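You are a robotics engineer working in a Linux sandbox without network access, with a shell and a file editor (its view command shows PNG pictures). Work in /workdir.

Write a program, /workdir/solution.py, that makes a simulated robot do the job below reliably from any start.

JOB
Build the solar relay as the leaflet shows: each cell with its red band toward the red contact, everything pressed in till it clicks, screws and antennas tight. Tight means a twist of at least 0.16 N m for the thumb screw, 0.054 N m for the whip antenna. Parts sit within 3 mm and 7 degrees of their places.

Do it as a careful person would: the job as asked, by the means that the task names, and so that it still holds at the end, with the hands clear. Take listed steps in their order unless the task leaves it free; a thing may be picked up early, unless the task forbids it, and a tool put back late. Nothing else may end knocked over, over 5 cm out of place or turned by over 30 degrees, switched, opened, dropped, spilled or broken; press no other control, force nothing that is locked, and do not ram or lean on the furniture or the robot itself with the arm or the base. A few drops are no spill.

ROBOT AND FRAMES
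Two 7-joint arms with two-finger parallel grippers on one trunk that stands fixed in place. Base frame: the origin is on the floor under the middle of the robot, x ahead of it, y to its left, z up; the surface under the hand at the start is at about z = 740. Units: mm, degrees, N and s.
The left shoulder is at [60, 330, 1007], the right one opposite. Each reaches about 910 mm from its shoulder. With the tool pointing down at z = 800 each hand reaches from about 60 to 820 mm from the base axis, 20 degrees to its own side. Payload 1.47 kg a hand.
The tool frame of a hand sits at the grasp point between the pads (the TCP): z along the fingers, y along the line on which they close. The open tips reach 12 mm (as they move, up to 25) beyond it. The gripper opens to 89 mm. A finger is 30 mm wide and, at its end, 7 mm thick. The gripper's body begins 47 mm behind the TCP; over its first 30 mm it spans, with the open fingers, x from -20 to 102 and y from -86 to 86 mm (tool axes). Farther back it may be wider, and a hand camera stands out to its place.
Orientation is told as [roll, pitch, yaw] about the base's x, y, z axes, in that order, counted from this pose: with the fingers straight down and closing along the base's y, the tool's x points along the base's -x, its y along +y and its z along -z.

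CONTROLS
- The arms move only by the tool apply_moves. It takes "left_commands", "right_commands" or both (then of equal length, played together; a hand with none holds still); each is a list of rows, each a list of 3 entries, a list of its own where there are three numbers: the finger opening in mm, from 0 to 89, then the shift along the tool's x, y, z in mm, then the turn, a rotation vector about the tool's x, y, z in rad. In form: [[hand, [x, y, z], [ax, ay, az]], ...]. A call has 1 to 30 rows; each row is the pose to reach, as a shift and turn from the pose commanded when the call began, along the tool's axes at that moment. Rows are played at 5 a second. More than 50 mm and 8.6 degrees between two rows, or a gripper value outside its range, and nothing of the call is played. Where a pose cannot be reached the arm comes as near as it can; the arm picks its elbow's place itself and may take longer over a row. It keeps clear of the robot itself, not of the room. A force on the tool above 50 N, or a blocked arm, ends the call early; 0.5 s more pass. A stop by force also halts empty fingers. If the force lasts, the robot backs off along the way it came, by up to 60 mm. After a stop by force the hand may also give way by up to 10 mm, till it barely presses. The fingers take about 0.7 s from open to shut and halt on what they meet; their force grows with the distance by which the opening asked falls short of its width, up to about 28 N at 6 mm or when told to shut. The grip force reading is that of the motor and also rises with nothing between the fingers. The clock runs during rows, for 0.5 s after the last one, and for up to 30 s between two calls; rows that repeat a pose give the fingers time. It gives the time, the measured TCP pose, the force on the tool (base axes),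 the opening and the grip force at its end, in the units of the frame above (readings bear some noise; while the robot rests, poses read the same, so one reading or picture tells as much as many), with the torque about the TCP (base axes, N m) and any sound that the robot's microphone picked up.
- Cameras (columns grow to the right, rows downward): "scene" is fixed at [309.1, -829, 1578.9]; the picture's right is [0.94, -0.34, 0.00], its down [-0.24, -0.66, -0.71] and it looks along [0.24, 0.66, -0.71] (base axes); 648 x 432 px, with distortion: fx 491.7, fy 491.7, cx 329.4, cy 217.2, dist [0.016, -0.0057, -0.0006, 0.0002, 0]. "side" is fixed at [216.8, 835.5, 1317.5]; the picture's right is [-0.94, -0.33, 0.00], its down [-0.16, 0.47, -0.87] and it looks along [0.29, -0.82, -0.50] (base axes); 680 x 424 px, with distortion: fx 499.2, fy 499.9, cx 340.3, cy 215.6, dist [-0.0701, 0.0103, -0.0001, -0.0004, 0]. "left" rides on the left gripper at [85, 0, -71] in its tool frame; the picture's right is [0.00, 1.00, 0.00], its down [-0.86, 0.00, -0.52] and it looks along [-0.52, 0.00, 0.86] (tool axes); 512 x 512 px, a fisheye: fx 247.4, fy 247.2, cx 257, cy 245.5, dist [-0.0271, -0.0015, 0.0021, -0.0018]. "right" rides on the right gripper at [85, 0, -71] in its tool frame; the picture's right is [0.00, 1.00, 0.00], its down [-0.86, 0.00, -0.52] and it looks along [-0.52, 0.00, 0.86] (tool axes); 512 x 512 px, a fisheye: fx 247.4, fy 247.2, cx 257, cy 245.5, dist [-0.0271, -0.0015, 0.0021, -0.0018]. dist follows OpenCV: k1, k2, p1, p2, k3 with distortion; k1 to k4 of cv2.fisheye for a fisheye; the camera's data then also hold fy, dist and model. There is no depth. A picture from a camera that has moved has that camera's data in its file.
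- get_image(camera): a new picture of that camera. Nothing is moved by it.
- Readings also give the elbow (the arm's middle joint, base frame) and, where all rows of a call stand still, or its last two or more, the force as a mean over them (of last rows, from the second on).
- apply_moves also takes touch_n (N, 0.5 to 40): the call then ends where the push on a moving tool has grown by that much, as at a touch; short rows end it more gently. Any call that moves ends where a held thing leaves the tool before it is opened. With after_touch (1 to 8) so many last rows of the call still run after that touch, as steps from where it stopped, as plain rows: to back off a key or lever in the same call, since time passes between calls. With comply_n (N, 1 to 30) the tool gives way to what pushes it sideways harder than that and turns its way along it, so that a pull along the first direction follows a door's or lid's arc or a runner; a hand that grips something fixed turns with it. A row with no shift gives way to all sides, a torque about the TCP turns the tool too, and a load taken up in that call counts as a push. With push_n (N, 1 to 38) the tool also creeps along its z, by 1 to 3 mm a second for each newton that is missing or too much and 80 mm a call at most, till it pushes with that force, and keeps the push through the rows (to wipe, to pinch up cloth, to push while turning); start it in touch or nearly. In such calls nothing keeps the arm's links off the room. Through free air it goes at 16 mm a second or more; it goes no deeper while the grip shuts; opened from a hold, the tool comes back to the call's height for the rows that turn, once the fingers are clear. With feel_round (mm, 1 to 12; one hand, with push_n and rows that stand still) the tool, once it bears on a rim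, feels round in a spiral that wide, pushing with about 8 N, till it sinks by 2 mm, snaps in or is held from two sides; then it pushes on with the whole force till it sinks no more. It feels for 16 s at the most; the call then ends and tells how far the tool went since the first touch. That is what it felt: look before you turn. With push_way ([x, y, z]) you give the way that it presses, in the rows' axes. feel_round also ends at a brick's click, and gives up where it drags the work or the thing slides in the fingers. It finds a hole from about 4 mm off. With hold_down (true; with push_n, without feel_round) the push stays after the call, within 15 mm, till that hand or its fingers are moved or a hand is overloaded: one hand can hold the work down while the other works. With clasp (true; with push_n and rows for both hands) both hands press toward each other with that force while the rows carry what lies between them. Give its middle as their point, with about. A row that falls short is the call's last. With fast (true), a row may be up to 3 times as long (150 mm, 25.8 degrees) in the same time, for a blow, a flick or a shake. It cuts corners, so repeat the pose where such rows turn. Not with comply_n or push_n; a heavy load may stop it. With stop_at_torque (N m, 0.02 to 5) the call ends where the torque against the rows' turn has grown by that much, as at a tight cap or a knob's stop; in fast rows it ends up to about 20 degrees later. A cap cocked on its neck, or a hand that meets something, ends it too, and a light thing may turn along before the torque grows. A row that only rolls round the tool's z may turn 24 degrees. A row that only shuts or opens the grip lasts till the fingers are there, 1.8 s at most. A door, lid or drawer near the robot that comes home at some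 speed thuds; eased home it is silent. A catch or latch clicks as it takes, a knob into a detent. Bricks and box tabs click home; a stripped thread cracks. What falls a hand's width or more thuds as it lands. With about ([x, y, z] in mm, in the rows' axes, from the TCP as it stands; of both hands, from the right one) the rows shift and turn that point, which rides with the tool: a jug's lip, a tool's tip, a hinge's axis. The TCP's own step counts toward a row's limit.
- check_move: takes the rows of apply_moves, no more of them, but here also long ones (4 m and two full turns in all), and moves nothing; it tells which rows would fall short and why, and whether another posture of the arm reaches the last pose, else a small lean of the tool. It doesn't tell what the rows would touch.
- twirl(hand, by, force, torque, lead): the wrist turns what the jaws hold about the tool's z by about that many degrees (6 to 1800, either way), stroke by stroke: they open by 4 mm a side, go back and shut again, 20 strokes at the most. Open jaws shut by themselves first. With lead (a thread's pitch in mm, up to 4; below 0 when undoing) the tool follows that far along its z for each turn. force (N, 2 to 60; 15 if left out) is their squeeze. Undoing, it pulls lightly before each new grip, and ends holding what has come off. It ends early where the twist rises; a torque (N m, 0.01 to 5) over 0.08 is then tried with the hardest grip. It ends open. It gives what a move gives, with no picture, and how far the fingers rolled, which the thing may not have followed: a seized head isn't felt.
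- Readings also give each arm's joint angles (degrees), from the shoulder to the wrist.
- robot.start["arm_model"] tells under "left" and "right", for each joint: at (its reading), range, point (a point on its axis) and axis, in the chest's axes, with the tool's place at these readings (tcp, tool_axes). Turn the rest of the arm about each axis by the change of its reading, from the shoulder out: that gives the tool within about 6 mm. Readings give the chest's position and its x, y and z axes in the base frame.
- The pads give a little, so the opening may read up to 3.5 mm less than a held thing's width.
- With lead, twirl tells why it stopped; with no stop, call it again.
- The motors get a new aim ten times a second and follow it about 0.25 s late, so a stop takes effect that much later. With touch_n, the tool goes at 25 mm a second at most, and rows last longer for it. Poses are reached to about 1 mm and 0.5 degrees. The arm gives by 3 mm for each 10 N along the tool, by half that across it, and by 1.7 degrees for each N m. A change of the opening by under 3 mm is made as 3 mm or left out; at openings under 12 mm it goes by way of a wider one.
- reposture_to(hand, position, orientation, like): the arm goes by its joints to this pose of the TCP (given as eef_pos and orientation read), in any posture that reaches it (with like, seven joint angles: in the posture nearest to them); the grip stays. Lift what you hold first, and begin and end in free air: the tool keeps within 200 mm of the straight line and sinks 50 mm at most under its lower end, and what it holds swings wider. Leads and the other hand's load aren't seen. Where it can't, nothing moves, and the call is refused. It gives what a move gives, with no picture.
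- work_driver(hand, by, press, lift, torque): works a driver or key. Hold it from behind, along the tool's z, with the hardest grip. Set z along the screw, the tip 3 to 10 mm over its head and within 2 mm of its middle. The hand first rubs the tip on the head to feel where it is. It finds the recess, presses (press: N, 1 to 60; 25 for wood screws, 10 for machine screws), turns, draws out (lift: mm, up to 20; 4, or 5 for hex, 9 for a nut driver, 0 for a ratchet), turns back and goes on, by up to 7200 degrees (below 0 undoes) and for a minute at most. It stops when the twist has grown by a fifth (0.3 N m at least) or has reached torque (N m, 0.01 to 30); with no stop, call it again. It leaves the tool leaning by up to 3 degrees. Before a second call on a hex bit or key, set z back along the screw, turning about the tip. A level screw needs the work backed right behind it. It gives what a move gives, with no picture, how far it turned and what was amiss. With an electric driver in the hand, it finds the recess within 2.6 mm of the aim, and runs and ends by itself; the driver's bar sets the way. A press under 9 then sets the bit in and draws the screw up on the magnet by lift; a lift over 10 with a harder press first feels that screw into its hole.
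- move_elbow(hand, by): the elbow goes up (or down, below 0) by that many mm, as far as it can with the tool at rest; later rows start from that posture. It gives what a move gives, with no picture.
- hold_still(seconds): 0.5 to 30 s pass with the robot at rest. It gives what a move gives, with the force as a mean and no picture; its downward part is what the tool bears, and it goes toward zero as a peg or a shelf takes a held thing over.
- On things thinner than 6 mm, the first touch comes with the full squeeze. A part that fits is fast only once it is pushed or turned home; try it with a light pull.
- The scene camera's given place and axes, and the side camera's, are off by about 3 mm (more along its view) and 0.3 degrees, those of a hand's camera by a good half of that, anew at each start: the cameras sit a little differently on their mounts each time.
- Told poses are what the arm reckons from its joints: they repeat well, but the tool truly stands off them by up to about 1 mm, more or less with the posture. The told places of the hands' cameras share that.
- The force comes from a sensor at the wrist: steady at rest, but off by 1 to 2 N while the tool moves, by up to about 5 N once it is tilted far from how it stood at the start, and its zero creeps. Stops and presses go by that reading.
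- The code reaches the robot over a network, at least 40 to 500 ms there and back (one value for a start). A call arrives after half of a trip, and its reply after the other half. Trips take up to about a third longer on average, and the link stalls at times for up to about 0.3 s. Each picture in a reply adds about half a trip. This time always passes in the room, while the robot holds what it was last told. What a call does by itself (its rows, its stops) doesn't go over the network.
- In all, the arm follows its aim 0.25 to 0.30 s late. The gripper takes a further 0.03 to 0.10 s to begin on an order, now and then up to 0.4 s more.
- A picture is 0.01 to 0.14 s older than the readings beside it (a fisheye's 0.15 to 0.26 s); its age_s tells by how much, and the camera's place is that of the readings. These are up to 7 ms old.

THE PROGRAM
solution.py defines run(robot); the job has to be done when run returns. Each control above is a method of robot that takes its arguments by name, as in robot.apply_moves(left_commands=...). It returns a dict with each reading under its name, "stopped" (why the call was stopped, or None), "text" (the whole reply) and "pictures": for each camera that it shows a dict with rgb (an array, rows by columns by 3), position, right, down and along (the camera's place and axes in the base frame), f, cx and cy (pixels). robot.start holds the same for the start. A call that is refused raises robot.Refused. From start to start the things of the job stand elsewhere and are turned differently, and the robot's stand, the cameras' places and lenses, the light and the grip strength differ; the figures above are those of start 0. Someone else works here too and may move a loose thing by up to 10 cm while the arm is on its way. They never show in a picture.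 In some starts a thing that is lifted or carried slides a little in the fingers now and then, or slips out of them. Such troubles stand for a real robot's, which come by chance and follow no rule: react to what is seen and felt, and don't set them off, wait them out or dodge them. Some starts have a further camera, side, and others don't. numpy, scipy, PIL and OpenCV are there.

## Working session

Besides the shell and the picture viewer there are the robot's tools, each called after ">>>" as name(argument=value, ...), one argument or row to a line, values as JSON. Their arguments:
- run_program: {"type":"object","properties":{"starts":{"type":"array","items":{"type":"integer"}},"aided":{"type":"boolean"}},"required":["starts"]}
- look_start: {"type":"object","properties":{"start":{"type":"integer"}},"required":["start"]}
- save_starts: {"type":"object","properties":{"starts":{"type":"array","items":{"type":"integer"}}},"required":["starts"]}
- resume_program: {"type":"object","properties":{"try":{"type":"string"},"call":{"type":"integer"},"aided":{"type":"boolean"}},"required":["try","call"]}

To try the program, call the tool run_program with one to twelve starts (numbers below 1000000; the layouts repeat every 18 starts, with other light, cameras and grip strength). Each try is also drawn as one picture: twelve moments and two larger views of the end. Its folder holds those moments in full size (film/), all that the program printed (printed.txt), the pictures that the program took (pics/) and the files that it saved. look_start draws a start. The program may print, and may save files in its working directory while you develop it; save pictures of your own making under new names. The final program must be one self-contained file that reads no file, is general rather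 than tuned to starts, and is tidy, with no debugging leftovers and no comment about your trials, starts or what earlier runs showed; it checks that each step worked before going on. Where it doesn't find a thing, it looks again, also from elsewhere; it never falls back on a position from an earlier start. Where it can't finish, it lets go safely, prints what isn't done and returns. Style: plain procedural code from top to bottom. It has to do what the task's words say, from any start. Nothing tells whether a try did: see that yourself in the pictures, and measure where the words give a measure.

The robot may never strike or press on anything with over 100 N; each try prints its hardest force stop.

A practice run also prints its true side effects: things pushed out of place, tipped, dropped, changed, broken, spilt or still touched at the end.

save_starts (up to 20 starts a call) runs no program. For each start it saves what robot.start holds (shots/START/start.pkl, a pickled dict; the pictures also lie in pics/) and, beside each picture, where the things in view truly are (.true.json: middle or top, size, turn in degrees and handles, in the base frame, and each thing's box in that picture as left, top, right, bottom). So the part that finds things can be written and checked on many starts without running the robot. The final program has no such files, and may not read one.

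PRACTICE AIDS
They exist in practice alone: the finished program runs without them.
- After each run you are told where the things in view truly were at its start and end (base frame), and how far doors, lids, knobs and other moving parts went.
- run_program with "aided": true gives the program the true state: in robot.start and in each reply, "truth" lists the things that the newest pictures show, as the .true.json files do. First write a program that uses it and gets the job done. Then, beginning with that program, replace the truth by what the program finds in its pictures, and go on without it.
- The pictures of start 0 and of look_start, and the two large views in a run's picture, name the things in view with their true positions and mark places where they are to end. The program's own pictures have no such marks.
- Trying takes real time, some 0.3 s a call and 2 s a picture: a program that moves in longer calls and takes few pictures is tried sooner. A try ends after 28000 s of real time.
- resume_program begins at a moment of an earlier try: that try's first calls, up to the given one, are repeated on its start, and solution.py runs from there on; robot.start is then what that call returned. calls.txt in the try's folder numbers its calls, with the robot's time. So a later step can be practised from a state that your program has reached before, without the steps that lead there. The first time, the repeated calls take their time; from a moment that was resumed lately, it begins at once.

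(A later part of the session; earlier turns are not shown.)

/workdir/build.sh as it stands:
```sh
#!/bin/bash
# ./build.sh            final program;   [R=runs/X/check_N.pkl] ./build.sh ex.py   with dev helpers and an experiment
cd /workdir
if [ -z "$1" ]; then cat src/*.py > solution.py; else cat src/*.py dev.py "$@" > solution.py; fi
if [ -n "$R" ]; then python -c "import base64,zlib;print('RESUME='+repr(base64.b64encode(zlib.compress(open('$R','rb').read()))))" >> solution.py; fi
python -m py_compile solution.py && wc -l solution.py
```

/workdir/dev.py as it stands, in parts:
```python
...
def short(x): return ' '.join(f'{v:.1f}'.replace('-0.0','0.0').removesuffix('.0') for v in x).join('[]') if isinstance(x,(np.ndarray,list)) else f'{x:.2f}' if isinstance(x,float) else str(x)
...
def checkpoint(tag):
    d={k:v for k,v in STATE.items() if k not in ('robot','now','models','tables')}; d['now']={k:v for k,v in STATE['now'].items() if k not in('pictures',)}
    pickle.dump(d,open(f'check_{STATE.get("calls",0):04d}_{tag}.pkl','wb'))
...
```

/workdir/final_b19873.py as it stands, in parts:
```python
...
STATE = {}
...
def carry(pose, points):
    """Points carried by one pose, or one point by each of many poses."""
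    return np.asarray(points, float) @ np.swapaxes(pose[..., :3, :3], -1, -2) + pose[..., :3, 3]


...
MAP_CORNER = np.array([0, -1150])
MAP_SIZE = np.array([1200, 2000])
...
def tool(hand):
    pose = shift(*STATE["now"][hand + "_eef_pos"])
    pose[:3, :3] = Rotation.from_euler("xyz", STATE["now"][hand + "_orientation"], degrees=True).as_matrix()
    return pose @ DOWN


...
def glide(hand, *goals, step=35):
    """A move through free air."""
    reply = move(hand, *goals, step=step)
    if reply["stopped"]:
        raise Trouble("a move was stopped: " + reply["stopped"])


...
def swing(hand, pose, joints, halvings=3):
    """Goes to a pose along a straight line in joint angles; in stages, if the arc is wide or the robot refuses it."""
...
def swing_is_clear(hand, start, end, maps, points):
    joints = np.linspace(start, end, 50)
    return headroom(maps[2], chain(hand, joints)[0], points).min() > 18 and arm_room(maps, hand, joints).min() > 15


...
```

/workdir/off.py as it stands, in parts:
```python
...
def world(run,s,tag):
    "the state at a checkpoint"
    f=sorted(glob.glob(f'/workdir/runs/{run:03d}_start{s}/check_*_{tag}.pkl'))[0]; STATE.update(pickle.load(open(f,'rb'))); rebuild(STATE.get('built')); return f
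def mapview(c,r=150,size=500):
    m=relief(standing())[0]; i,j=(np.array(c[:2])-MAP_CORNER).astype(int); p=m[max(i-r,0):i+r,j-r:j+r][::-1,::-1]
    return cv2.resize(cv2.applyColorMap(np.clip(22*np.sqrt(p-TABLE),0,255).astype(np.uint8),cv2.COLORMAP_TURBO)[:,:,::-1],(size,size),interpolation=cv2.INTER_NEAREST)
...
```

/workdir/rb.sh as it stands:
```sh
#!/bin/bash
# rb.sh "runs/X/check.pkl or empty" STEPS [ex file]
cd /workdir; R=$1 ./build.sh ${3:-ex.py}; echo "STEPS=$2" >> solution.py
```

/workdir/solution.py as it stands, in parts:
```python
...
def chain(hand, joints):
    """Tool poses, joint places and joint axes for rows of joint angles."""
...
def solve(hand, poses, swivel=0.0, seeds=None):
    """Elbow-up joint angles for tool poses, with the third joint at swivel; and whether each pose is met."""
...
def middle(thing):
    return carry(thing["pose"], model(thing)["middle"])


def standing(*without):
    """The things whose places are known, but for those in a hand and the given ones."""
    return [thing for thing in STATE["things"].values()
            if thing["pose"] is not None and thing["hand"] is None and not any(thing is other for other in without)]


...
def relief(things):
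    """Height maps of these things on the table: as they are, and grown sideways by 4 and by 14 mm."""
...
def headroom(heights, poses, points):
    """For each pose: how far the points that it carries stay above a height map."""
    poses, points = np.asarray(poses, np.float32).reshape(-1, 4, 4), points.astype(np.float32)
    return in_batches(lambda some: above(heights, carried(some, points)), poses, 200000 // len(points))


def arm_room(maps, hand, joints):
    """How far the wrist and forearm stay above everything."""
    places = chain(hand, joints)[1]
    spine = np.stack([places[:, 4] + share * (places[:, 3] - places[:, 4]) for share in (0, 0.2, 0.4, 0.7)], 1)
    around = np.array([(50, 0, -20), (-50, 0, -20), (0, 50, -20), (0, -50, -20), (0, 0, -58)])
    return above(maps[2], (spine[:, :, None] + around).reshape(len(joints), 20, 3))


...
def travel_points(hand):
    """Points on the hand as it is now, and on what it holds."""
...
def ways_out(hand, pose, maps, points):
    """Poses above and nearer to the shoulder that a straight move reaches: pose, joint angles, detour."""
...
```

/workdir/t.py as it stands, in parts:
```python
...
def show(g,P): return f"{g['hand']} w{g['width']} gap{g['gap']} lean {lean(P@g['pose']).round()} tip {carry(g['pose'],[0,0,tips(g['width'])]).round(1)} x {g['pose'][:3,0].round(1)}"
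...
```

```bash
cd /workdir; sed -n '90,$p' dev.py; cat ex.py; sed -n '98,176p;743,820p' solution.py; sed -n '1597,1690p;1792,1812p;1909,2060p' solution.py
```

```text
def _line_up(old,th,seat):
    goal=old(th,seat); STATE.update(goal=goal,turned=seat); rep(th['hand'],f'over lean {lean(goal):.0f}'); checkpoint(th['name']+'_over'); return goal
@wrap
def _confirm(old,th,hand):
    try: old(th,hand)
    finally: note('seen',error_of(th))
@wrap
def _fit_part(old,kind,seat):
    checkpoint(f"step{len(STATE.get('built',[]))}"); return old(kind,seat)
def checkpoint(tag):
    d={k:v for k,v in STATE.items() if k not in ('robot','now','models','tables')}; d['now']={k:v for k,v in STATE['now'].items() if k not in('pictures',)}
    pickle.dump(d,open(f'check_{STATE.get("calls",0):04d}_{tag}.pkl','wb'))
def rebuild(built):
    for th in STATE['things'].values(): th['parts']=[]; th.setdefault('misses',[])
    case=STATE['things']['case0']; case['kind']='case'
    for th,seat in built or []:
        if 'case with '+th['name'] in STATE['models']: case['kind']='case with '+th['name']; case['parts']=case['parts']+[(th['kind'],seat)]
        else: STATE['things'][th['name']]=th; old_build_in(th,seat)
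def restore(robot):
    import base64,zlib
    STATE.update(robot=robot,failed=[],tare=dict.fromkeys(HANDS,np.zeros(3)),tables=colour_tables(),models=all_models()); STATE.update(pickle.loads(zlib.decompress(base64.b64decode(RESUME)))); STATE['heard']=''; STATE['now']={**STATE['now'],**robot.start}
    rebuild(STATE.get('built'))
def run(robot):
    if RESUME: restore(robot)
    else: begin(robot); find_everything()
    seats=all_seats()
    for number in [n for n in STEPS or range(18) if n>=STATE.get('number',0)]:
        STATE['number']=number
        if not fit_part(*seats[number]): print('FAILED',seats[number][0]); break
    else: print('ALL DONE')
    withdraw(); print('END t',STATE['now']['time'],'cpu',time.process_time())
    print('\n'*3000)

# ---------------------------------------------------------------- arm model

def chain(hand, joints):
    """Tool poses, joint places and joint axes for rows of joint angles."""
    arm = STATE["arms"][hand]
    angles = np.radians(joints - arm["at"])
    frames = np.broadcast_to(np.eye(3), (len(joints), 3, 3))
    origins = np.zeros((len(joints), 3))
    places, axes = [], []
    for axis, point, angle in zip(arm["axis"], arm["point"], angles.T):
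        places.append(frames @ point + origins)
        axes.append(frames @ axis)
        cross = np.cross(np.eye(3), axis)
        frames = frames @ (np.eye(3) + np.sin(angle)[:, None, None] * cross
                           + (1 - np.cos(angle))[:, None, None] * (cross @ cross))
        origins = places[-1] - frames @ point
    poses = np.tile(np.eye(4), (len(joints), 1, 1))
    poses[:, :3, :3] = frames @ arm["tool_axes"].T
    poses[:, :3, 3] = frames @ arm["tcp"] + origins
    return poses, np.stack(places, 1), np.stack(axes, 1)


def solve(hand, poses, swivel=0.0, seeds=None):
    """Elbow-up joint angles for tool poses, with the third joint at swivel; and whether each pose is met."""
    arm = STATE["arms"][hand]
    poses = np.asarray(poses)
    if seeds is None:
        wrists = poses[:, :3, 3] - 240 * poses[:, :3, 2] - arm["point"][0]
        joints = np.tile([0.0, 30, swivel, 100, 0, 70, 0], (len(poses), 1))
        joints[:, 0] = np.degrees(np.arctan2(wrists[:, 1], wrists[:, 0])) * arm["axis"][0, 2]
        rest = np.swapaxes(chain(hand, joints)[0][:, :3, :3], 1, 2) @ poses[:, :3, :3]
        rolls = np.arctan2(rest[:, 1, 0] - rest[:, 0, 1], rest[:, 0, 0] + rest[:, 1, 1])
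        joints[:, 6] = arm["roll"] * np.degrees(rolls)
    else:
        joints = np.array(seeds, float)
    free = [0, 1, 3, 4, 5, 6]
    for _ in range(22):
        now, places, axes = chain(hand, joints)
        off = poses[:, :3, 3] - now[:, :3, 3]
        spin = Rotation.from_matrix(poses[:, :3, :3] @ np.swapaxes(now[:, :3, :3], 1, 2)).as_rotvec()
        miss = np.concatenate([off, 250 * spin], 1)
        if np.abs(miss).max() < 0.2:
            break
        slope = np.concatenate([np.cross(axes, now[:, None, :3, 3] - places), 250 * axes], 2)[:, free]
        step = np.linalg.solve(slope @ np.swapaxes(slope, 1, 2) + 100 * np.eye(6), slope @ miss[..., None])[..., 0]
        joints[:, free] += np.degrees(step) / np.maximum(1, np.abs(step).max(1, keepdims=True) / 0.5)
        joints[:, 3] = np.maximum(joints[:, 3], 22)
    if seeds is None:
        joints[:, 6] = (joints[:, 6] + 180) % 360 - 180
    inside = ((joints > arm["range"][:, 0] + 7) & (joints < arm["range"][:, 1] - 7)).all(1)
    return joints, inside & (np.linalg.norm(miss, axis=1) < 1.5) & (joints[:, 3] > 28) & (joints[:, 5] > -5)


def within_reach(hand, poses):
    """Whether the wrist has room for these tool poses: not too far or near, and clear of trunk and other arm."""
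    mirror = np.array([1, 1 if hand == "right" else -1, 1])
    wrists = (poses[..., :3, 3] - 260 * poses[..., :3, 2]) * mirror
    out = wrists - STATE["arms"][hand]["point"][0] * mirror
    return ((np.linalg.norm(out, axis=-1) < 745) & (np.linalg.norm(out[..., :2], axis=-1) > 170)
            & (out[..., 0] > 0.42 * out[..., 1]) & (np.linalg.norm((wrists - PARKED)[..., :2], axis=-1) > 300))


def postures(hand, poses):
    """For each tool pose the joint angles, and how awkward they are; infinite where it is out of reach."""
    poses = np.asarray(poses)
    joints, costs = np.zeros((len(poses), 7)), np.full(len(poses), np.inf)
    left = within_reach(hand, poses)
    for swivel in (0, 35, -35):
        if left.any():
            joints[left], met = solve(hand, poses[left], swivel)
            costs[left] = np.where(met, abs(swivel) / 35, np.inf)
            left &= np.isinf(costs) & (np.abs(joints[:, 6]) > 150)
    elbow, forearm, wrist, roll = joints[:, 3:].T
    for spare in (elbow - 28, 155 - elbow, 168 - np.abs(forearm), wrist + 5, 168 - np.abs(roll)):
        costs += 2 * np.maximum(1 - spare / 22, 0) ** 2
    return joints, costs


def standing(*without):
    """The things whose places are known, but for those in a hand and the given ones."""
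    return [thing for thing in STATE["things"].values()
            if thing["pose"] is not None and thing["hand"] is None and not any(thing is other for other in without)]


def tops_of(piece, pose, cells):
    origins = carry(inverse(pose), np.c_[cells + MAP_CORNER, np.full(len(cells), 2000.0)])
    return 2000 - cast(piece, origins, -pose[None, 2, :3])[0]


@functools.lru_cache(200)
def footprint(kind, numbers):
    """For each solid of a thing at a pose: where its patch of the height map begins, and the heights."""
    pose, patches = np.reshape(numbers, (4, 4)), []
    for piece in STATE["models"][kind]["pieces"]:
        corners = carry(pose, piece["corners"])[:, :2] - MAP_CORNER
        low = np.clip(corners.min(0).astype(int) - 1, 0, MAP_SIZE - 1)
        high = np.clip(corners.max(0).astype(int) + 3, low + 1, MAP_SIZE)
        tops = in_batches(functools.partial(tops_of, piece, pose), np.indices(high - low).reshape(2, -1).T + low, 50000)
        patches.append((low, tops.reshape(high - low)))
    return patches


def relief(things):
    """Height maps of these things on the table: as they are, and grown sideways by 4 and by 14 mm."""
    heights = np.full(MAP_SIZE, TABLE, np.float32)
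    for thing in things:
        for (x, y), tops in footprint(thing["kind"], tuple(thing["pose"].flat)):
            patch = heights[x:x + tops.shape[0], y:y + tops.shape[1]]
            np.maximum(patch, tops, out=patch)
    near = cv2.dilate(heights, cv2.getStructuringElement(cv2.MORPH_ELLIPSE, (9, 9)))
    return heights, near, cv2.dilate(near, np.ones((19, 19), np.uint8))


def above(heights, points):
    """How far the lowest of each row of points stays above a height map."""
    cells = np.clip((points[..., :2] - MAP_CORNER + 0.5).astype(int), 0, MAP_SIZE - 1)
    return (points[..., 2] - heights[cells[..., 0], cells[..., 1]]).min(-1)


def headroom(heights, poses, points):
    """For each pose: how far the points that it carries stay above a height map."""
    poses, points = np.asarray(poses, np.float32).reshape(-1, 4, 4), points.astype(np.float32)
    return in_batches(lambda some: above(heights, carried(some, points)), poses, 200000 // len(points))


def arm_room(maps, hand, joints):
    """How far the wrist and forearm stay above everything."""
    places = chain(hand, joints)[1]
    spine = np.stack([places[:, 4] + share * (places[:, 3] - places[:, 4]) for share in (0, 0.2, 0.4, 0.7)], 1)
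    around = np.array([(50, 0, -20), (-50, 0, -20), (0, 50, -20), (0, -50, -20), (0, 0, -58)])
    return above(maps[2], (spine[:, :, None] + around).reshape(len(joints), 20, 3))


def held(hand):
    return next((thing for thing in STATE["things"].values() if thing["hand"] == hand), None)


def travel_points(hand):
    """Points on the hand as it is now, and on what it holds."""
    fingers, body = hand_points(round(opening(hand)))
    points = [fingers[::3], body]
    thing = held(hand)
    if thing is not None:
        points.append(carry(thing["hold"], model(thing)["skin"]["points"][::3]))
    return np.concatenate(points)


# ---------------------------------------------------------------- moving

class Trouble(Exception):
    """A step went wrong in a way that a new look and a new try may mend."""


class Refusal(Trouble):
    """The robot would not play a call; nothing moved."""

def reach_costs(hand, poses, maps):
    joints, costs = postures(hand, poses)
    return np.where(arm_room(maps, hand, joints) > 15, costs, np.inf)


def approaches(hand, kind, poses, maps, chosen, gap=6, easy_lean=90, roll=45):
    """For the chosen grasps and each of these poses of the part: what it costs to have the hand there."""
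    table = {key: values[chosen] for key, values in grasps(kind).items()}
    tools = np.asarray(poses, np.float32)[None] @ table["pose"][:, None].astype(np.float32)
    level = np.abs(tools[..., 2, 1]) < math.sin(math.radians(roll))
    possible = level & (lean(tools) < 76) & within_reach(hand, tools)
    costs = np.where(possible, lean(tools) / 40 + (lean(tools) / easy_lean) ** 2, np.inf)
    for width in np.unique(table["width"]):
        these = possible & (table["width"] == width)[:, None]
        costs[these] += crowding(maps, tools[these], width, gap)
    rows, columns = np.nonzero(np.isfinite(costs))
    if len(rows):
        bearings = table["bearing"][rows] * len(poses) + columns
        _, first, back = np.unique(bearings, return_index=True, return_inverse=True)
        costs[rows, columns] += reach_costs(hand, tools[rows[first], columns[first]].astype(float), maps)[back]
    return costs


def best_approaches(hand, kind, pose, maps, **options):
    """For every grasp: the least cost of holding a part at this pose, and the spin of the part that gives it."""
    costs = approaches(hand, kind, pose @ spins(kind), maps, slice(None), **options)
    return grasps(kind)["cost"] + costs.min(1), spins(kind)[costs.argmin(1)]


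def best_picks(hand, thing, maps):
    """For every grasp: the cost of picking the part up so, its spin, and how much wider the fingers come down."""
    wide, wide_spins = best_approaches(hand, thing["kind"], thing["pose"], maps, gap=12)
    narrow, narrow_spins = best_approaches(hand, thing["kind"], thing["pose"], maps, gap=6)
    tight = narrow + 1.5 < wide
    return (np.minimum(wide, narrow + 1.5) + 0.3 * STATE["aside"][hand],
            np.where(tight[:, None, None], narrow_spins, wide_spins), np.where(tight, 6, 12))


def finger_block(poses, widths):
    """One box round both fingers for each tool pose: its middle, axes and half sizes."""
    ends = np.array([tips(width) for width in widths])
    halves = np.c_[np.full(len(widths), 16), widths / 2 + 18, np.full(len(widths), 35)]
    return poses[:, :3, 3] + (ends - 35)[:, None] * poses[:, :3, 2], poses[:, :3, :3], halves


def sharing(givers, giver_widths, takers, taker_widths):
    """For each pair of tool poses on one part: a cost for both hands holding it at once. Crossed closing lines are
    best, as the second pinch then squares up what the first left loose."""
    one, one_axes, one_halves = finger_block(givers, giver_widths)
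    other, other_axes, other_halves = finger_block(takers, taker_widths)
    turns, offsets = np.einsum("nji,mjk->nmik", one_axes, other_axes), other[None] - one[:, None]
    gaps = np.maximum(
        np.abs(np.einsum("nji,nmj->nmi", one_axes, offsets)) - one_halves[:, None]
        - np.einsum("nmik,mk->nmi", np.abs(turns), other_halves),
        np.abs(np.einsum("mji,nmj->nmi", other_axes, offsets)) - other_halves[None]
        - np.einsum("nmik,ni->nmk", np.abs(turns), one_halves)).max(2)
    cameras = np.linalg.norm((takers @ MOUNT)[None, :, :3, 3] - (givers @ MOUNT)[:, None, :3, 3], axis=2)
    fine = (gaps > 1.2) & (cameras > 120) & (turns[..., 2, 2] < 0.1)
    costs = 2 / np.maximum(gaps, 1) - turns[..., 2, 2] + 3 * (turns[..., 2, 2] < -0.8) + 0.8 * np.abs(turns[..., 1, 1])
    return np.where(fine, costs, np.inf)


def grip_of(hand, kind, index, spin, gap=12):
    """A grasp to be made: the part's pose is first turned by spin, then the tool stands at pose in it."""
    return dict(hand=hand, pose=grasps(kind)["pose"][index], width=grasps(kind)["width"][index], spin=spin, gap=gap,
                rough=False, slack=0)


def endings(kind, goal, maps):
    """For each hand and grasp: the cost of getting the part to the goal once it is held so, the spin that it has
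    there, and the other hand's grasp if it is passed on first."""
    table = grasps(kind)
    places = {hand: best_approaches(hand, kind, goal, maps, easy_lean=10, roll=12) for hand in HANDS}
    quarters = spins(kind)[::6 if len(spins(kind)) > 2 else 1]
    ways = {}
    for hand, other in (HANDS, HANDS[::-1]):
        costs, turned = places[hand][0] - table["cost"], places[hand][1].copy()
        takers = [None] * len(costs)
        offers = [(index, spin) for index in np.argsort(places[other][0])[:60] for spin in quarters
                  if np.isfinite(places[other][0][index])]
        if offers:
            chosen = [index for index, _ in offers]
            second = np.array([spin @ table["pose"][index] for index, spin in offers]), table["width"][chosen]
            passed = 3 + places[other][0][chosen] + in_batches(
                lambda some: sharing(table["pose"][some], table["width"][some], *second), np.arange(len(costs)), 200)
            for giver in np.flatnonzero(passed.min(1) < costs):
                index, spin = offers[passed[giver].argmin()]
                costs[giver], turned[giver] = passed[giver].min(), places[other][1][index]
                takers[giver] = grip_of(other, kind, index, spin)
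        ways[hand] = dict(costs=costs, turned=turned, takers=takers)
    return ways


def free_spots(maps, radius):
def plan_carry(thing, goal):
    """The best way to take a part from where it lies towards the goal. A plan has a first grasp, and either a stop
    on the table or the spin at the goal and perhaps a second grasp."""
    kind, maps = thing["kind"], relief(standing(thing))
    picks = {hand: best_picks(hand, thing, maps) for hand in HANDS}
    ways, plans = endings(kind, goal, maps), []
    for hand in HANDS:
        costs, pick_spins, gaps = picks[hand]
        totals = costs + ways[hand]["costs"]
        best = totals.argmin()
        if np.isfinite(totals[best]):
            plans.append(dict(cost=totals[best], first=grip_of(hand, kind, best, pick_spins[best], gaps[best]),
                              second=ways[hand]["takers"][best], turned=ways[hand]["turned"][best]))
    if all(plan["cost"] > 6 for plan in plans):
        plans += plan_stopover(thing, goal, maps, picks, ways)
    plans = plans or plan_rescue(thing, maps)
    if not plans:
        raise Trouble(f"no hand can get at the {thing['name']}")
    return min(plans, key=lambda plan: plan["cost"])


def lift_out(hand, rise):
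    """Lifts the hand. If what it holds is fast to something heavy, that is set down again and let go."""
    start, thing = tool(hand), held(hand)
    move(hand, lifted(start, rise), step=8)
    if thing is not None and force(hand)[2] < -2.4:
        move(hand, lifted(start, 1), step=4)
        let_go(thing, start @ thing["hold"])
        thing["stuck"] = thing["pose"]
        lose(thing, "is stuck")


def fetch(thing, grip, views):
    """Picks a part up, unless a close look shows that it lies otherwise than the grasp was planned for.
    The new views are added to those from earlier approaches."""
    hand, planned = grip["hand"], thing["pose"] @ grip["spin"]
    thing["pose"], aim = planned, planned @ grip["pose"]
    way = unit(aim[2, 1] * aim[:3, 1] - UP)
    STATE["failed"].append(aim)
    set_grip(hand, grip["width"] + grip["gap"])
    travel(hand, side_view(hand, along(aim, way, -40)))
    views.append(look(hand))
    glide(hand, along(aim, way, -40))
    views.append(look(hand))
    refit_neighbours(thing, views[-2:])
    thing["pose"] = grounded(thing, locate(thing, views))
    goal, maps = (thing["pose"] @ grip["pose"])[None], relief(standing(thing))
    length, angle = apart(aim, goal[0])
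    room = crowding(maps, lifted(goal, 0.7 + grip["slack"]), grip["width"], grip["gap"])
    if length > 8 or angle > 12 or np.isinf(room + postures(hand, goal)[1]):
        if len(views) < 6 or math.dist(middle(thing), carry(planned, model(thing)["middle"])) > 6:
            STATE["failed"].pop()
            return False
        thing["pose"] = planned
    close_on(thing, grip, thing["pose"], way)
    lift_out(hand, 22)
    STATE["failed"].pop()
    return True


def hand_over(thing, grip):
    giver, taker, width = thing["hand"], grip["hand"], thing["width"]
    thing["hold"] = thing["hold"] @ grip["spin"]
    travel(giver, meeting(thing, grip) @ inverse(thing["hold"]))
    set_grip(taker, grip["width"] + grip["gap"])
    STATE["aside"][taker] = False
    pose = tool(giver) @ thing["hold"]
    go_over(taker, pose @ grip["pose"] @ shift(-30, 0, -60))
    views = [look(taker)]
    glide(taker, pose @ grip["pose"] @ shift(z=-25), step=20)
    views.append(look(taker))
    check_load(giver)
    seen = locate_held(thing, views)
    close_on(thing, grip, seen, (seen @ grip["pose"])[:3, 2])
    set_grip(giver, width + 12)
    glide(giver, tool(giver) @ shift(z=-60), step=20)
    park(giver)


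def let_go(thing, pose, gap=7):
    """Takes the load off the fingers, opens them and lifts them clear."""
    hand = thing["hand"]
    ease(hand)
    thing.update(hand=None, pose=pose)
    for _ in range(3):
        set_grip(hand, thing["width"] + gap)
        if opening(hand) > thing["width"] + 2.5:
            break
        move(hand, lifted(tool(hand), 1.5))
    rise = carry(pose, model(thing)["corners"])[:, 2].max() - carry(tool(hand), [0, 0, tips(opening(hand))])[2]
    move(hand, lifted(tool(hand), max(rise, 0) + 22), step=12)


def put(thing, stop):
    """Sets a held part down on the table."""
    hand = thing["hand"]
    travel(hand, lifted(stop @ inverse(thing["hold"]), 25))
    check_hold(thing, look(hand))
    goal = stop @ inverse(thing["hold"])
    glide(hand, lifted(goal, 8), step=12)
    touch_down(hand, lifted(goal, -4))
    let_go(thing, stop, 12)


def lay_down(thing):
    """Sets a held part down in the open: the same way up as it is held, or else any way that the hand can."""
    hand, part, maps, grip = thing["hand"], model(thing), relief(standing()), inverse(thing["hold"])
    spots, points = free_spots(maps, part["radius"]), np.r_[part["corners"], carry(grip, travel_points(hand))]
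    lying = sorted((rest @ spin for rest in rests(thing["kind"]) for spin in spins(thing["kind"])),
                   key=lambda pose: lean(pose @ grip))
    for pose in (tool(hand) @ thing["hold"], *lying[:2], DOWN @ thing["hold"]):
        heights = carry(pose, points)[:, 2]
        pose = shift(*-carry(pose, part["middle"])[:2], TABLE + 1 - heights.min()) @ pose
        stops = np.array([shift(*spot) @ turn("z", yaw) @ pose for spot in spots for yaw in range(0, 360, 30)])
        goals = stops.reshape(-1, 4, 4) @ grip
        costs = reach_costs(hand, goals, maps) + crowding(maps, goals, thing["width"], 12) + np.arange(len(goals)) / 30
        if np.isfinite(costs).any() and heights[:len(part["corners"])].min() < heights.min() + 15:
            travel(hand, lifted(goals[costs.argmin()], 15))
            touch_down(hand, lifted(goals[costs.argmin()], -7))
            return let_go(thing, lifted(stops[costs.argmin()], -1), 12)
    raise Trouble(f"there is no room to set the {thing['kind']} down")


def take_up(thing, seat):
    """Gets a part into the hand that is to fit it; gives the seat as it is spun for that."""
    views = []
    for _ in range(8):
        goal = where(STATE["things"]["case0"]) @ seat
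        thing["pose"] = grounded(thing, where(thing))
        plan = plan_carry(thing, goal)
        if not fetch(thing, plan["first"], views):
            continue
        views = []
        if "turned" in plan:
            if plan["second"]:
                hand_over(thing, plan["second"])
            return seat @ plan["turned"]
        if "stop" in plan:
            put(thing, plan["stop"])
        else:
            lay_down(thing)
        thing.update(last=thing["pose"], pose=thing["pose"] if "stop" in plan else None)
    raise Trouble(f"the {thing['kind']} does not come to lie well")


def line_up(thing, seat):
    """Brings a held part to just over its seat; gives the tool's pose with the part home."""
    hand, case = thing["hand"], STATE["things"]["case0"]
    rise = -headroom(relief([case])[1], case["pose"] @ seat, model(thing)["surface"])[0]
    views = []
    for _ in range(2):
        goal = lifted(case["pose"] @ seat @ inverse(thing["hold"]), rise + 6)
        if views:
            go_over(hand, goal)
        else:
            travel(hand, side_view(hand, lifted(goal, 15), 30 + 0.7 * model(thing)["radius"]))
        views.append(look(hand))
        check_load(hand)
        check_hold(thing, views[-1])
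        locate_case(views)
    goal = case["pose"] @ seat @ inverse(thing["hold"])
    settle(hand, lifted(goal, rise + 3))
    return goal


# ---------------------------------------------------------------- fitting parts

TWISTS = dict(screw=0.21, antenna=0.075)
TURNING_GRIPS = dict(screw=(41, 23), antenna=(66, 9.5))
LOOSE_FITS = ("capsule", "lid")
MOUTHS = dict(cell=15, capsule=6, keeper=5, lid=2.8, screw=10, panel=7, vent=4, antenna=3)
```

```bash
cd /workdir; ./build.sh >/dev/null; cmp solution.py final_b19873.py && echo "src matches final"; cat > ex6.py <<'EOF'
import traceback
@wrap
def _go_over(old,hand,goal):
    try: old(hand,goal)
    except Trouble as e:
        if 'clear way' in str(e) or 'out of reach' in str(e):
            STATE['goto']=(hand,goal); checkpoint('noway'); print('NOWAY',hand,short(tool(hand)[:3,3]),short(goal[:3,3]),[f.name for f in traceback.extract_stack()[-9:] if not f.name.startswith(('_','<'))])
        raise
EOF
./rb.sh "" "[11,12,13,14]" ex6.py
```

```text
src matches final
2393 solution.py
```

>>> run_program(
  starts=[1234],
  aided=true,
)

```text
start 1234: the program ran to its end; ended at 1462 s after 584 calls; force stops 0; side effects: none; picture: runs/041_start1234/film.png
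truly, at the start (base frame, mm): relay case middle [476.0, -280.0, 758.0], turned -160.0 degrees; drying capsule middle [597.0, -409.0, 755.0], turned 8.0 degrees; drying capsule middle [557.0, -163.0, 755.0], turned 8.0 degrees; relay lid middle [544.0, -538.0, 765.0], turned -14.0 degrees; radio module middle [421.0, 84.0, 749.0], turned 176.0 degrees; position module middle [363.0, -65.0, 749.0], turned 47.0 degrees; charger module middle [620.0, 165.0, 750.0], turned -76.0 degrees; sensor module middle [644.0, -359.0, 750.0], turned -118.0 degrees; lithium cell middle [735.0, -133.0, 749.0], turned -112.0 degrees; lithium cell middle [352.0, 117.0, 749.0], turned -17.0 degrees; fuse middle [666.0, 78.0, 743.0], turned -21.0 degrees; cell keeper middle [522.0, 157.0, 746.0], turned -52.0 degrees; cell keeper middle [441.0, 180.0, 746.0], turned -10.0 degrees; thumb screw middle [660.0, -189.0, 751.0], turned -117.0 degrees; thumb screw middle [756.0, -243.0, 751.0], turned 116.0 degrees; vent cap middle [677.0, -289.0, 749.0], turned -4.0 degrees
truly, at the end (base frame, mm): relay case middle [467.0, -280.0, 758.0], turned -161.0 degrees; drying capsule middle [463.0, -235.0, 759.0], turned 133.0 degrees; drying capsule middle [492.0, -318.0, 759.0], turned -175.0 degrees; relay lid middle [466.0, -281.0, 785.0], turned -161.0 degrees; radio module middle [454.0, -312.0, 758.0], turned -162.0 degrees; position module middle [413.0, -326.0, 758.0], turned -161.0 degrees; charger module middle [437.0, -263.0, 758.0], turned -161.0 degrees; sensor module middle [396.0, -277.0, 758.0], turned -161.0 degrees; lithium cell middle [531.0, -258.0, 757.0], turned -161.0 degrees; lithium cell middle [495.0, -271.0, 757.0], turned -161.0 degrees; fuse middle [497.0,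 -219.0, 762.0], turned 19.0 degrees; cell keeper middle [520.0, -285.0, 773.0], turned -161.0 degrees; cell keeper middle [506.0, -244.0, 773.0], turned -161.0 degrees; thumb screw middle [363.0, -295.0, 779.0], turned -2.0 degrees; thumb screw middle [558.0, -228.0, 779.0], turned 21.0 degrees; vent cap middle [481.0, -323.0, 800.0], turned 48.0 degrees
1 0.1 0.1 0.3 -0.1] ERR [-0.6 0.1 -0.2] 1 tilt 0
   over lean 1 [0 -0.3 9.4] F [0 0.3 -0.4] open 18.5 t 1206.5
   touch [0.1 -0.1 2.2] F [0.1 0 0.8] open 18.5 t 1208.4
     >> apply_moves heard: snap
   press 17  [-0.5 -0.1 0.5] F [3.7 -0.6 16.3] open 18.5 t 1210.5
   press 1  [0 -0.1 0.5] F [-1.9 1.4 1.4] open 18.5 t 1212.6
   seen #112 ERR [-0.4 -0.1 -0.2] 1 tilt 0
Fitted: vent
antenna0 right cost 0.3 lean 0 w 9.5 at [718.5 -566.1 792.5]  t 1215.5 call 527 cpu 195
   search #114 antenna0 1.03 [-0.7 -0.7 -0.7 0.1 -0.8 4.4] up [0 0 1] 
   shut 9.6 [0.3 0.1 0.2] F [0.3 0.1 0.4] open 9.6 t 1234.6
   hold #115 [0 0 -1.4 0 0 0] 
   case #115 [0.1 -0.1 0.9 0.1 -0.1 0.1] ERR [0.4 0.1 0.7] 1 tilt 0
   hold #116 [0 0 0.1 0 0 0] 
   case #116 [-0.2 0 -0.3 0.1 -0.1 0] ERR [0.5 0.2 0.4] 1 tilt 0
   over lean 1 [-0.2 -0.5 9] F [-0.3 -0.3 0.3] open 9.6 t 1244.5
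   touch [0.3 -0.9 1.8] F [2.1 -0.4 -1.7] open 9.6 t 1246.2
   press 4 comply_n [0.2 -0.9 1.8] F [1.8 0.2 4.5] open 9.6 t 1248.3
   case #117 [0.5 -0.4 0.4 0.1 0.1 -0.1] ERR [0.8 0.4 0.8] 1 tilt 0
     >> twirl fingers rolled: 1070.0 strokes: 7
   twirled [0.3 0.1 1.8] F [0.6 0.5 0.2] open 15.2 t 1313.6
     >> twirl fingers rolled: 2.0 strokes: 2 stopped: the twist at the wrist rose to the torque asked for
   twirled [0 0.1 1.5] F [0.5 0 0.1] open 15.2 t 1332.0
   seen #118 
Fitted: antenna
antenna1 right cost 1.4 lean 0 w 9.5 at [710.1 -607.9 792.5]  t 1333.7 call 554 cpu 202
   search #120 antenna1 0.96 [0.9 0.2 -1.1 -0.4 -0.3 0.3] up [0 0 1] 
   shut 9.6 [-0.3 0.4 0.4] F [0.2 0.3 0.4] open 9.6 t 1350.9
   hold #121 [0 0 -0.3 0 0 0] 
   case #121 [-0.1 -0.3 -0.2 0.2 -0.2 0.4] ERR [0.9 -0.2 0.6] 1 tilt 0
   hold #122 [0 0 0 0 0 0] 
   case #122 [0.1 -0.1 -0.8 -0.3 -0.4 0] ERR [0.9 -0.2 -0.2] 1 tilt 0
   over lean 1 [-0.2 -0.2 8.7] F [0.1 0.2 -0.1] open 9.6 t 1362.2
   touch [-0.1 -0.4 4.8] F [0.1 0 0.4] open 9.6 t 1363.7
   press 4  [-1.7 -0.4 1.6] F [2.1 -2.6 3.2] open 9.6 t 1365.8
   press 4 comply_n [-1.6 -0.5 1.6] F [0 0.6 5.8] open 9.6 t 1367.9
   press 1  [-1.5 -0.4 1.6] F [0.3 -0.2 0.9] open 9.6 t 1370.0
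   case #123 [0.7 -1.2 -0.1 -0.1 -0.1 -0.4] ERR [-0.1 -0.2 -0.3] 1 tilt 0
     >> twirl fingers rolled: 1040.0 strokes: 7
   twirled [-2.1 -0.4 -2.3] F [0 -0.2 0.2] open 15.6 t 1434.0
     >> twirl fingers rolled: 21.0 strokes: 2 stopped: the twist at the wrist rose to the torque asked for
   twirled [-2.3 -0.3 -2.3] F [-0.2 -0.5 0.4] open 15.6 t 1453.5
   seen #124 
Fitted: antenna
The relay is built.
```

```bash
cd /workdir; cp final_b19873.py solution.py; d=$(ls -d runs/* | tail -1); echo $d; ls $d | grep check
```

```text
runs/041_start1234
check_0026_step0.pkl
check_0058_radio0_over.pkl
check_0067_step1.pkl
check_0084_position0_over.pkl
check_0092_step2.pkl
check_0110_charger0_over.pkl
check_0117_step3.pkl
check_0136_sensor0_over.pkl
check_0144_step4.pkl
check_0177_fuse0_over.pkl
check_0184_step5.pkl
check_0200_cell0_over.pkl
check_0206_step6.pkl
check_0223_cell1_over.pkl
check_0229_step7.pkl
check_0247_capsule0_over.pkl
check_0253_step8.pkl
check_0272_capsule1_over.pkl
check_0278_step9.pkl
check_0292_keeper0_over.pkl
check_0299_step10.pkl
check_0314_keeper1_over.pkl
check_0320_step11.pkl
check_0336_lid0_over.pkl
check_0342_step12.pkl
check_0379_screw0_over.pkl
check_0395_step13.pkl
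check_0432_screw1_over.pkl
check_0446_step14.pkl
check_0456_noway.pkl
check_0486_panel0_over.pkl
check_0506_step15.pkl
check_0521_vent0_over.pkl
check_0527_step16.pkl
check_0543_antenna0_over.pkl
check_0554_step17.pkl
check_0569_antenna1_over.pkl
```

```bash
cd /workdir; md5sum solution.py final_b19873.py; grep -n -B8 -A14 NOWAY runs/041_start1234/printed.txt | cut -c1-220
```

```text
b19873d6a66d8c4801e7b47b06771b2d  solution.py
b19873d6a66d8c4801e7b47b06771b2d  final_b19873.py
239-   twirled [1.1 -11.2 1.5] F [0.3 -0.3 -0.1] open 34.8 t 990.9
240-     >> twirl fingers rolled: 1030.0 strokes: 8 stopped: the twist at the wrist rose to the torque asked for
241-   twirled [-0.4 -10.7 -0.3] F [0.1 -0.5 -0.1] open 34.1 t 1066.6
242-   seen #98 ERR [1.3 -0.3 1.1] 6 tilt 0
243-Fitted: screw
244-panel0 right cost 4.4 lean 64 w 60 at [858.4 2 748.7] ROUGH t 1068.3 call 446 cpu 179
245-   search #100 panel0 1.90 [0.3 -0.1 -0.8 0.3 0.6 0.3] up [0 0 1] 
246-   shut 59.5 [0.4 -0.2 0.3] F [-0.6 0.2 -0.3] open 59.5 t 1086.2
247:NOWAY right [812.7 4.1 789.8] [398.1 105.2 784.6] ['run', 'fit_part', 'take_up', 'lay_down', 'travel']
248-Trouble: there is no clear way
249-   touch [0.7 -0.3 5.9] F [0.4 -0.3 0.5] open 59.1 t 1104.5
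250-   search #102 panel0 1.98 [359.9 129.1 748.2] up [0 0 1] 
251-panel0 right cost 0.5 lean 0 w 56.0 at [359.9 129.1 748.6]  t 1116.2 call 469 cpu 182
252-   search #104 panel0 2.10 [0.7 0.9 0.1 -0.1 -0.4 0.2] up [0 0 1] 
253-   shut 56.0 [-0.3 -0.4 0.1] F [0 0.2 -0.1] open 56.0 t 1136.4
254-   hold #105 [0 0 -0.6 0 0 0] 
255-   case #105 [1.1 -0.1 -0.5 0 0.1 -0.1] ERR [0 -0.8 -0.7] 0 tilt 0
256-   hold #106 [0 0 0.2 0 0 0] 
257-   case #106 [-0.5 -0.3 -0.2 -0.1 0.1 0.1] ERR [0.3 -0.4 -0.9] 0 tilt 0
258-   over lean 0 [0.1 -0.3 14.2] F [0.1 -0.2 -0.9] open 56.0 t 1146.4
259-   touch [-0.7 -0.2 3.6] F [-0.3 0 1.3] open 56.0 t 1148.6
260-   press 17  [-1.1 -0.3 3.3] F [1.6 -0.8 18.1] open 56.0 t 1150.7
261-   press 25  [-1.2 -0.4 2.8] F [-0.8 0.8 27.9] open 56.0 t 1152.8
```

```bash
cd /workdir; export OMP_NUM_THREADS=1; cat > t_noway.py <<'EOF'
exec(open('off.py').read())
world(41,1234,'noway')
hand,goal=STATE['goto']
maps, points = relief(standing()), travel_points(hand)
here, now = tool(hand), np.array(STATE["now"][hand + "_joint angles"])
print('here',short(here[:3,3]),short(here[:3,2]),short(now)); print('goal',short(goal[:3,3]),short(goal[:3,2]))
ends=ways_out(hand,goal,maps,points); starts=ways_out(hand,here,maps,points)
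followed = solve(hand, [s for s, _, _ in starts], seeds=[now] * len(starts))[0]
for e in ends: print('end',short(e[0][:3,3]),short(e[1]),e[2])
for s,f in zip(starts,followed): print('start',short(s[0][:3,3]),short(f),s[2])
for f in followed[[0,-1]]:
  for e in (ends[0],ends[-1]):
    j=np.linspace(f,e[1],50); P=chain(hand,j)[0]; h=headroom(maps[2],P,points); print(short(h.min()),short(P[h.argmin()][:3,3]),short(arm_room(maps,hand,j).min()))
for t in standing(): print(t['name'],short(middle(t)))
EOF
python3 t_noway.py; grep -n "^PARKED" solution.py
```

```text
here [812.7 4.1 789.8] [0.9 -0.2 -0.5] [28.9 68.7 0.6 56.7 -93.6 34.3 113.9]
goal [398.1 105.2 784.6] [-0.7 0.6 -0.5]
end [398.1 105.2 784.6] [31.2 48.3 0 91.7 58.5 80.7 -141.9] 0.0
end [398.1 105.2 804.6] [31.1 45.8 0 92.6 58.2 81.6 -140.5] 20.0
end [398.1 105.2 829.6] [31 42.8 0 93.4 57.9 82.8 -138.7] 45.0
end [398.1 105.2 859.6] [30.8 39.4 0 93.9 57.5 84.4 -136.4] 75.0
end [398.1 105.2 894.6] [30.6 35.9 0 94 57.1 86.4 -133.5] 110.0
end [373.6 73.6 829.6] [29.6 37 0 103.3 57.4 81.4 -142.7] 65.0
end [355.2 49.9 864.6] [28.2 28.6 0 110.6 56.3 82.7 -142.3] 115.0
end [361.3 57.8 914.6] [28.2 24.6 0 108.1 55.8 86.4 -136.9] 160.0
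end [293.8 -29 914.6] [22.3 8.9 0 129.9 52 86.1 -144.2] 215.0
end [293 -30.1 974.6] [21.4 2.1 0 127.9 51.3 92.1 -137.7] 320.0
start [812.7 4.1 789.8] [28.9 68.8 0.6 56.5 -93.3 34.3 113.8] 0.0
start [812.7 4.1 809.8] [28.9 66.1 0.6 58.4 -92.1 34.3 112.3] 20.0
start [812.7 4.1 834.8] [28.9 63 0.6 60.3 -90.3 34.3 110.1] 45.0
start [812.7 4.1 864.8] [28.9 59.6 0.6 62 -87.8 34.3 107.1] 75.0
start [812.7 4.1 899.8] [28.9 56 0.6 63.3 -84.4 34.5 103.1] 110.0
start [776.1 -12.1 834.8] [29.3 53.8 0.6 75.3 -98.5 35.1 120.5] 65.0
-202.86395 [793.9 -23.5 771.1] 117.45
-193.49597 [806.6 -23.6 800] 117.45
-149.16138 [544.6 -63.4 704.8] 139.35
-91.07477 [771.9 -31.9 840.2] 177.49
bin0 [912.6 179.4 802.5]
bench0 [600.6 -260.6 739]
room0 [940.6 -210.6 1090]
leaflet0 [890.8 -259.4 871.9]
case0 [470.1 -281.4 774.8]
tray0 [567.7 -19.7 750.5]
rack0 [726.4 -520.8 763]
vent0 [675.7 -290.2 749]
antenna0 [718.5 -566.1 792.5]
antenna1 [711.3 -607.5 792.5]
16:PARKED = np.array([330.0, 540.0, 1000.0])
```

```bash
cd /workdir; export OMP_NUM_THREADS=1; rm -rf src_bak5; cp -r src src_bak5; f=$(grep -l "there is no clear way" src/*.py); echo $f; python3 - "$f" <<'EOF'
import sys
f=sys.argv[1]; s=open(f).read()
old='''    for start, end in sorted(itertools.product(starts, ends), key=lambda pair: pair[0][2] + pair[1][2]):
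        if swing_is_clear(hand, start[1], end[1], maps, points):
            if start[2] > 1:
                glide(hand, start[0])
            swing(hand, *end[:2])
'''
new='''    pairs = sorted(itertools.product(starts, ends), key=lambda pair: pair[0][2] + pair[1][2])
    for direct, (start, end) in itertools.product((True, False), pairs):
        stations = [] if direct else drawn_in(start[1], end[1])
        if all(swing_is_clear(hand, *leg, maps, points) for leg in zip([start[1], *stations], [*stations, end[1]])):
            if start[2] > 1:
                glide(hand, start[0])
            for joints in stations:
                swing(hand, chain(hand, joints[None])[0][0], joints)
            swing(hand, *end[:2])
'''
assert old in s; s=s.replace(old,new)
old='''def travel(hand, goal):'''
new='''def drawn_in(start, end):
    """Two postures with the arm drawn up and in, where the wrist can turn from the start's angles to the end's."""
    arm = [(start[0] + end[0]) / 2, 10, 0, 105]
    return [np.r_[arm, start[4:]], np.r_[arm, end[4:]]]


def travel(hand, goal):'''
assert s.count(old)==1; s=s.replace(old,new); open(f,'w').write(s)
EOF
cat >> t_noway.py <<'EOF'
print('---')
for k in (0,3,-1):
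  f=followed[k]; e=ends[0][1]; st=drawn_in(f,e)
  for a,b in zip([f,*st],[*st,e]):
    j=np.linspace(a,b,50); P=chain(hand,j)[0]; h=headroom(maps[2],P,points); print(k,short(float(h.min())),short(P[h.argmin()][:3,3]),short(arm_room(maps,hand,j).min()),'to',short(P[-1][:3,3]),'wrist',short(chain(hand,j)[1][-1,5]))
EOF
python3 t_noway.py | sed -n '/---/,$p'
```

```text
src/55_motion.py
---
0 -15.62 [812.7 4.1 789.8] 117.45 to [679 -60.2 1111.8] wrist [445.7 -106.9 1212.1]
0 118.36 [520.6 -65.1 968.5] 414.10 to [393.1 90.4 1054] wrist [445.7 -106.9 1212.1]
0 16.06 [398.1 105.2 784.6] 139.35 to [398.1 105.2 784.6] wrist [516 -53.9 950.3]
3 13.27 [788.6 -5.2 948.1] 185.10 to [676.4 -62 1105.1] wrist [445.7 -107 1212.1]
3 119.44 [517.2 -59.2 968.6] 414.10 to [393.2 90.3 1054] wrist [445.7 -107 1212.1]
3 16.06 [398.1 105.2 784.6] 139.35 to [398.1 105.2 784.6] wrist [516 -53.9 950.3]
-1 -84.99 [776.1 -12.1 834.8] 177.49 to [681.3 -59.3 1118.9] wrist [445 -105.7 1212.1]
-1 116.82 [513.3 -62.9 966.8] 414.10 to [391.8 91.4 1054] wrist [445 -105.7 1212.1]
-1 16.06 [398.1 105.2 784.6] 139.35 to [398.1 105.2 784.6] wrist [516 -53.9 950.3]
```

```bash
cd /workdir; export OMP_NUM_THREADS=1; cat >> t_noway.py <<'EOF'
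print('===')
for s,f in zip(starts,followed):
  print(short(s[0][:3,3]),'own',short(float(headroom(maps[2],s[0],points)[0])),end=' ')
  for e in (ends[0],ends[2]):
    st=drawn_in(f,e[1]); print([short(float(headroom(maps[2],chain(hand,np.linspace(a,b,50))[0],points).min())) for a,b in zip([f,*st],[*st,e[1]])],end=' ')
  print()
P=carry(here,points); c=np.clip((P[:,:2]-MAP_CORNER+.5).astype(int),0,MAP_SIZE-1); h=P[:,2]-maps[2][c[:,0],c[:,1]]; print(short(P[h.argmin()]),short(points[h.argmin()]),h.min())
im=mapview([700,-50],r=250,size=700)
for p in P[::3]: cv2.circle(im,(int((200-p[1])*1.4),int((950-p[0])*1.4)),1,(255,255,255),-1)
show([im])
EOF
python3 t_noway.py | sed -n '/===/,$p'
```

```text
===
[812.7 4.1 789.8] own -15.62 ['-15.62', '118.36', '16.06'] ['-15.62', '115.96', '61.06'] 
[812.7 4.1 809.8] own 4.38 ['4.38', '118.59', '16.06'] ['4.38', '116.18', '61.06'] 
[812.7 4.1 834.8] own 29.38 ['9.37', '118.94', '16.06'] ['9.37', '116.51', '61.06'] 
[812.7 4.1 864.8] own 59.38 ['13.27', '119.44', '16.06'] ['13.27', '117.00', '61.06'] 
[812.7 4.1 899.8] own 94.38 ['23.39', '120.14', '16.06'] ['23.39', '117.69', '61.06'] 
[776.1 -12.1 834.8] own -84.99 ['-84.99', '116.82', '16.06'] ['-84.99', '114.48', '61.06'] 
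[816.4 -40.7 793] [8 43.5 8.5] -15.619720423057288
```

View /workdir/x.png

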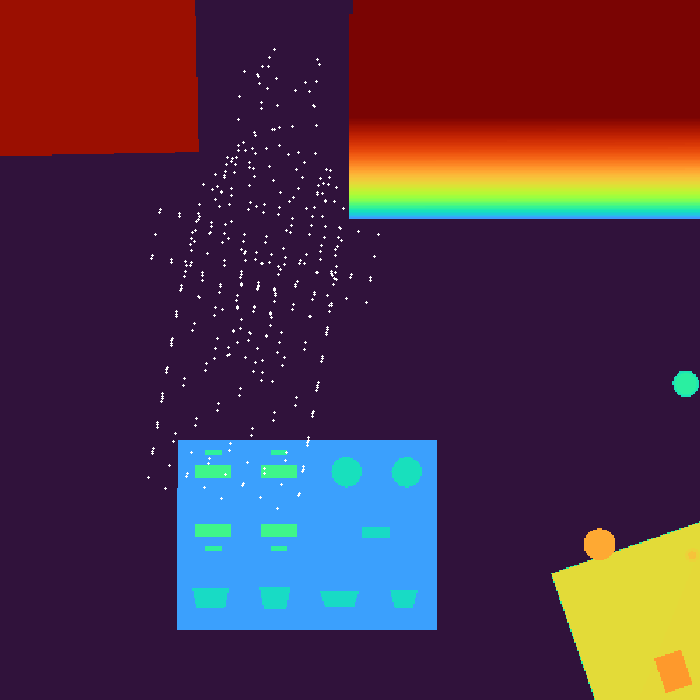

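```bash
cd /workdir; sed -n 444,448p runs/041_start1234/calls.txt; ./rb.sh runs/041_start1234/check_0446_step14.pkl "[14]"; sed -i "s/print('\\\\n'\*3000)/pass/" solution.py; tail -5 solution.py | cut -c1-120
```

```text
444 1066.6 s twirl
445 1068.3 s apply_moves
446 1068.9 s get_image
447 1073.3 s apply_moves
448 1076.8 s reposture_to
2406 solution.py
    else: print('ALL DONE')
    withdraw(); print('END t',STATE['now']['time'],'cpu',time.process_time())
    pass
RESUME=b'eJzVnAdYE0vXx0PH3rCLxnIVuRawIkpmQTEqiopYUCkBAqElIQWkKEVAwNiDBRui2K6IIHZk1gJ2BRX0qiBSREDA3rB8u9lZQBRELu/73TfPA9m
STEPS=[14]
```

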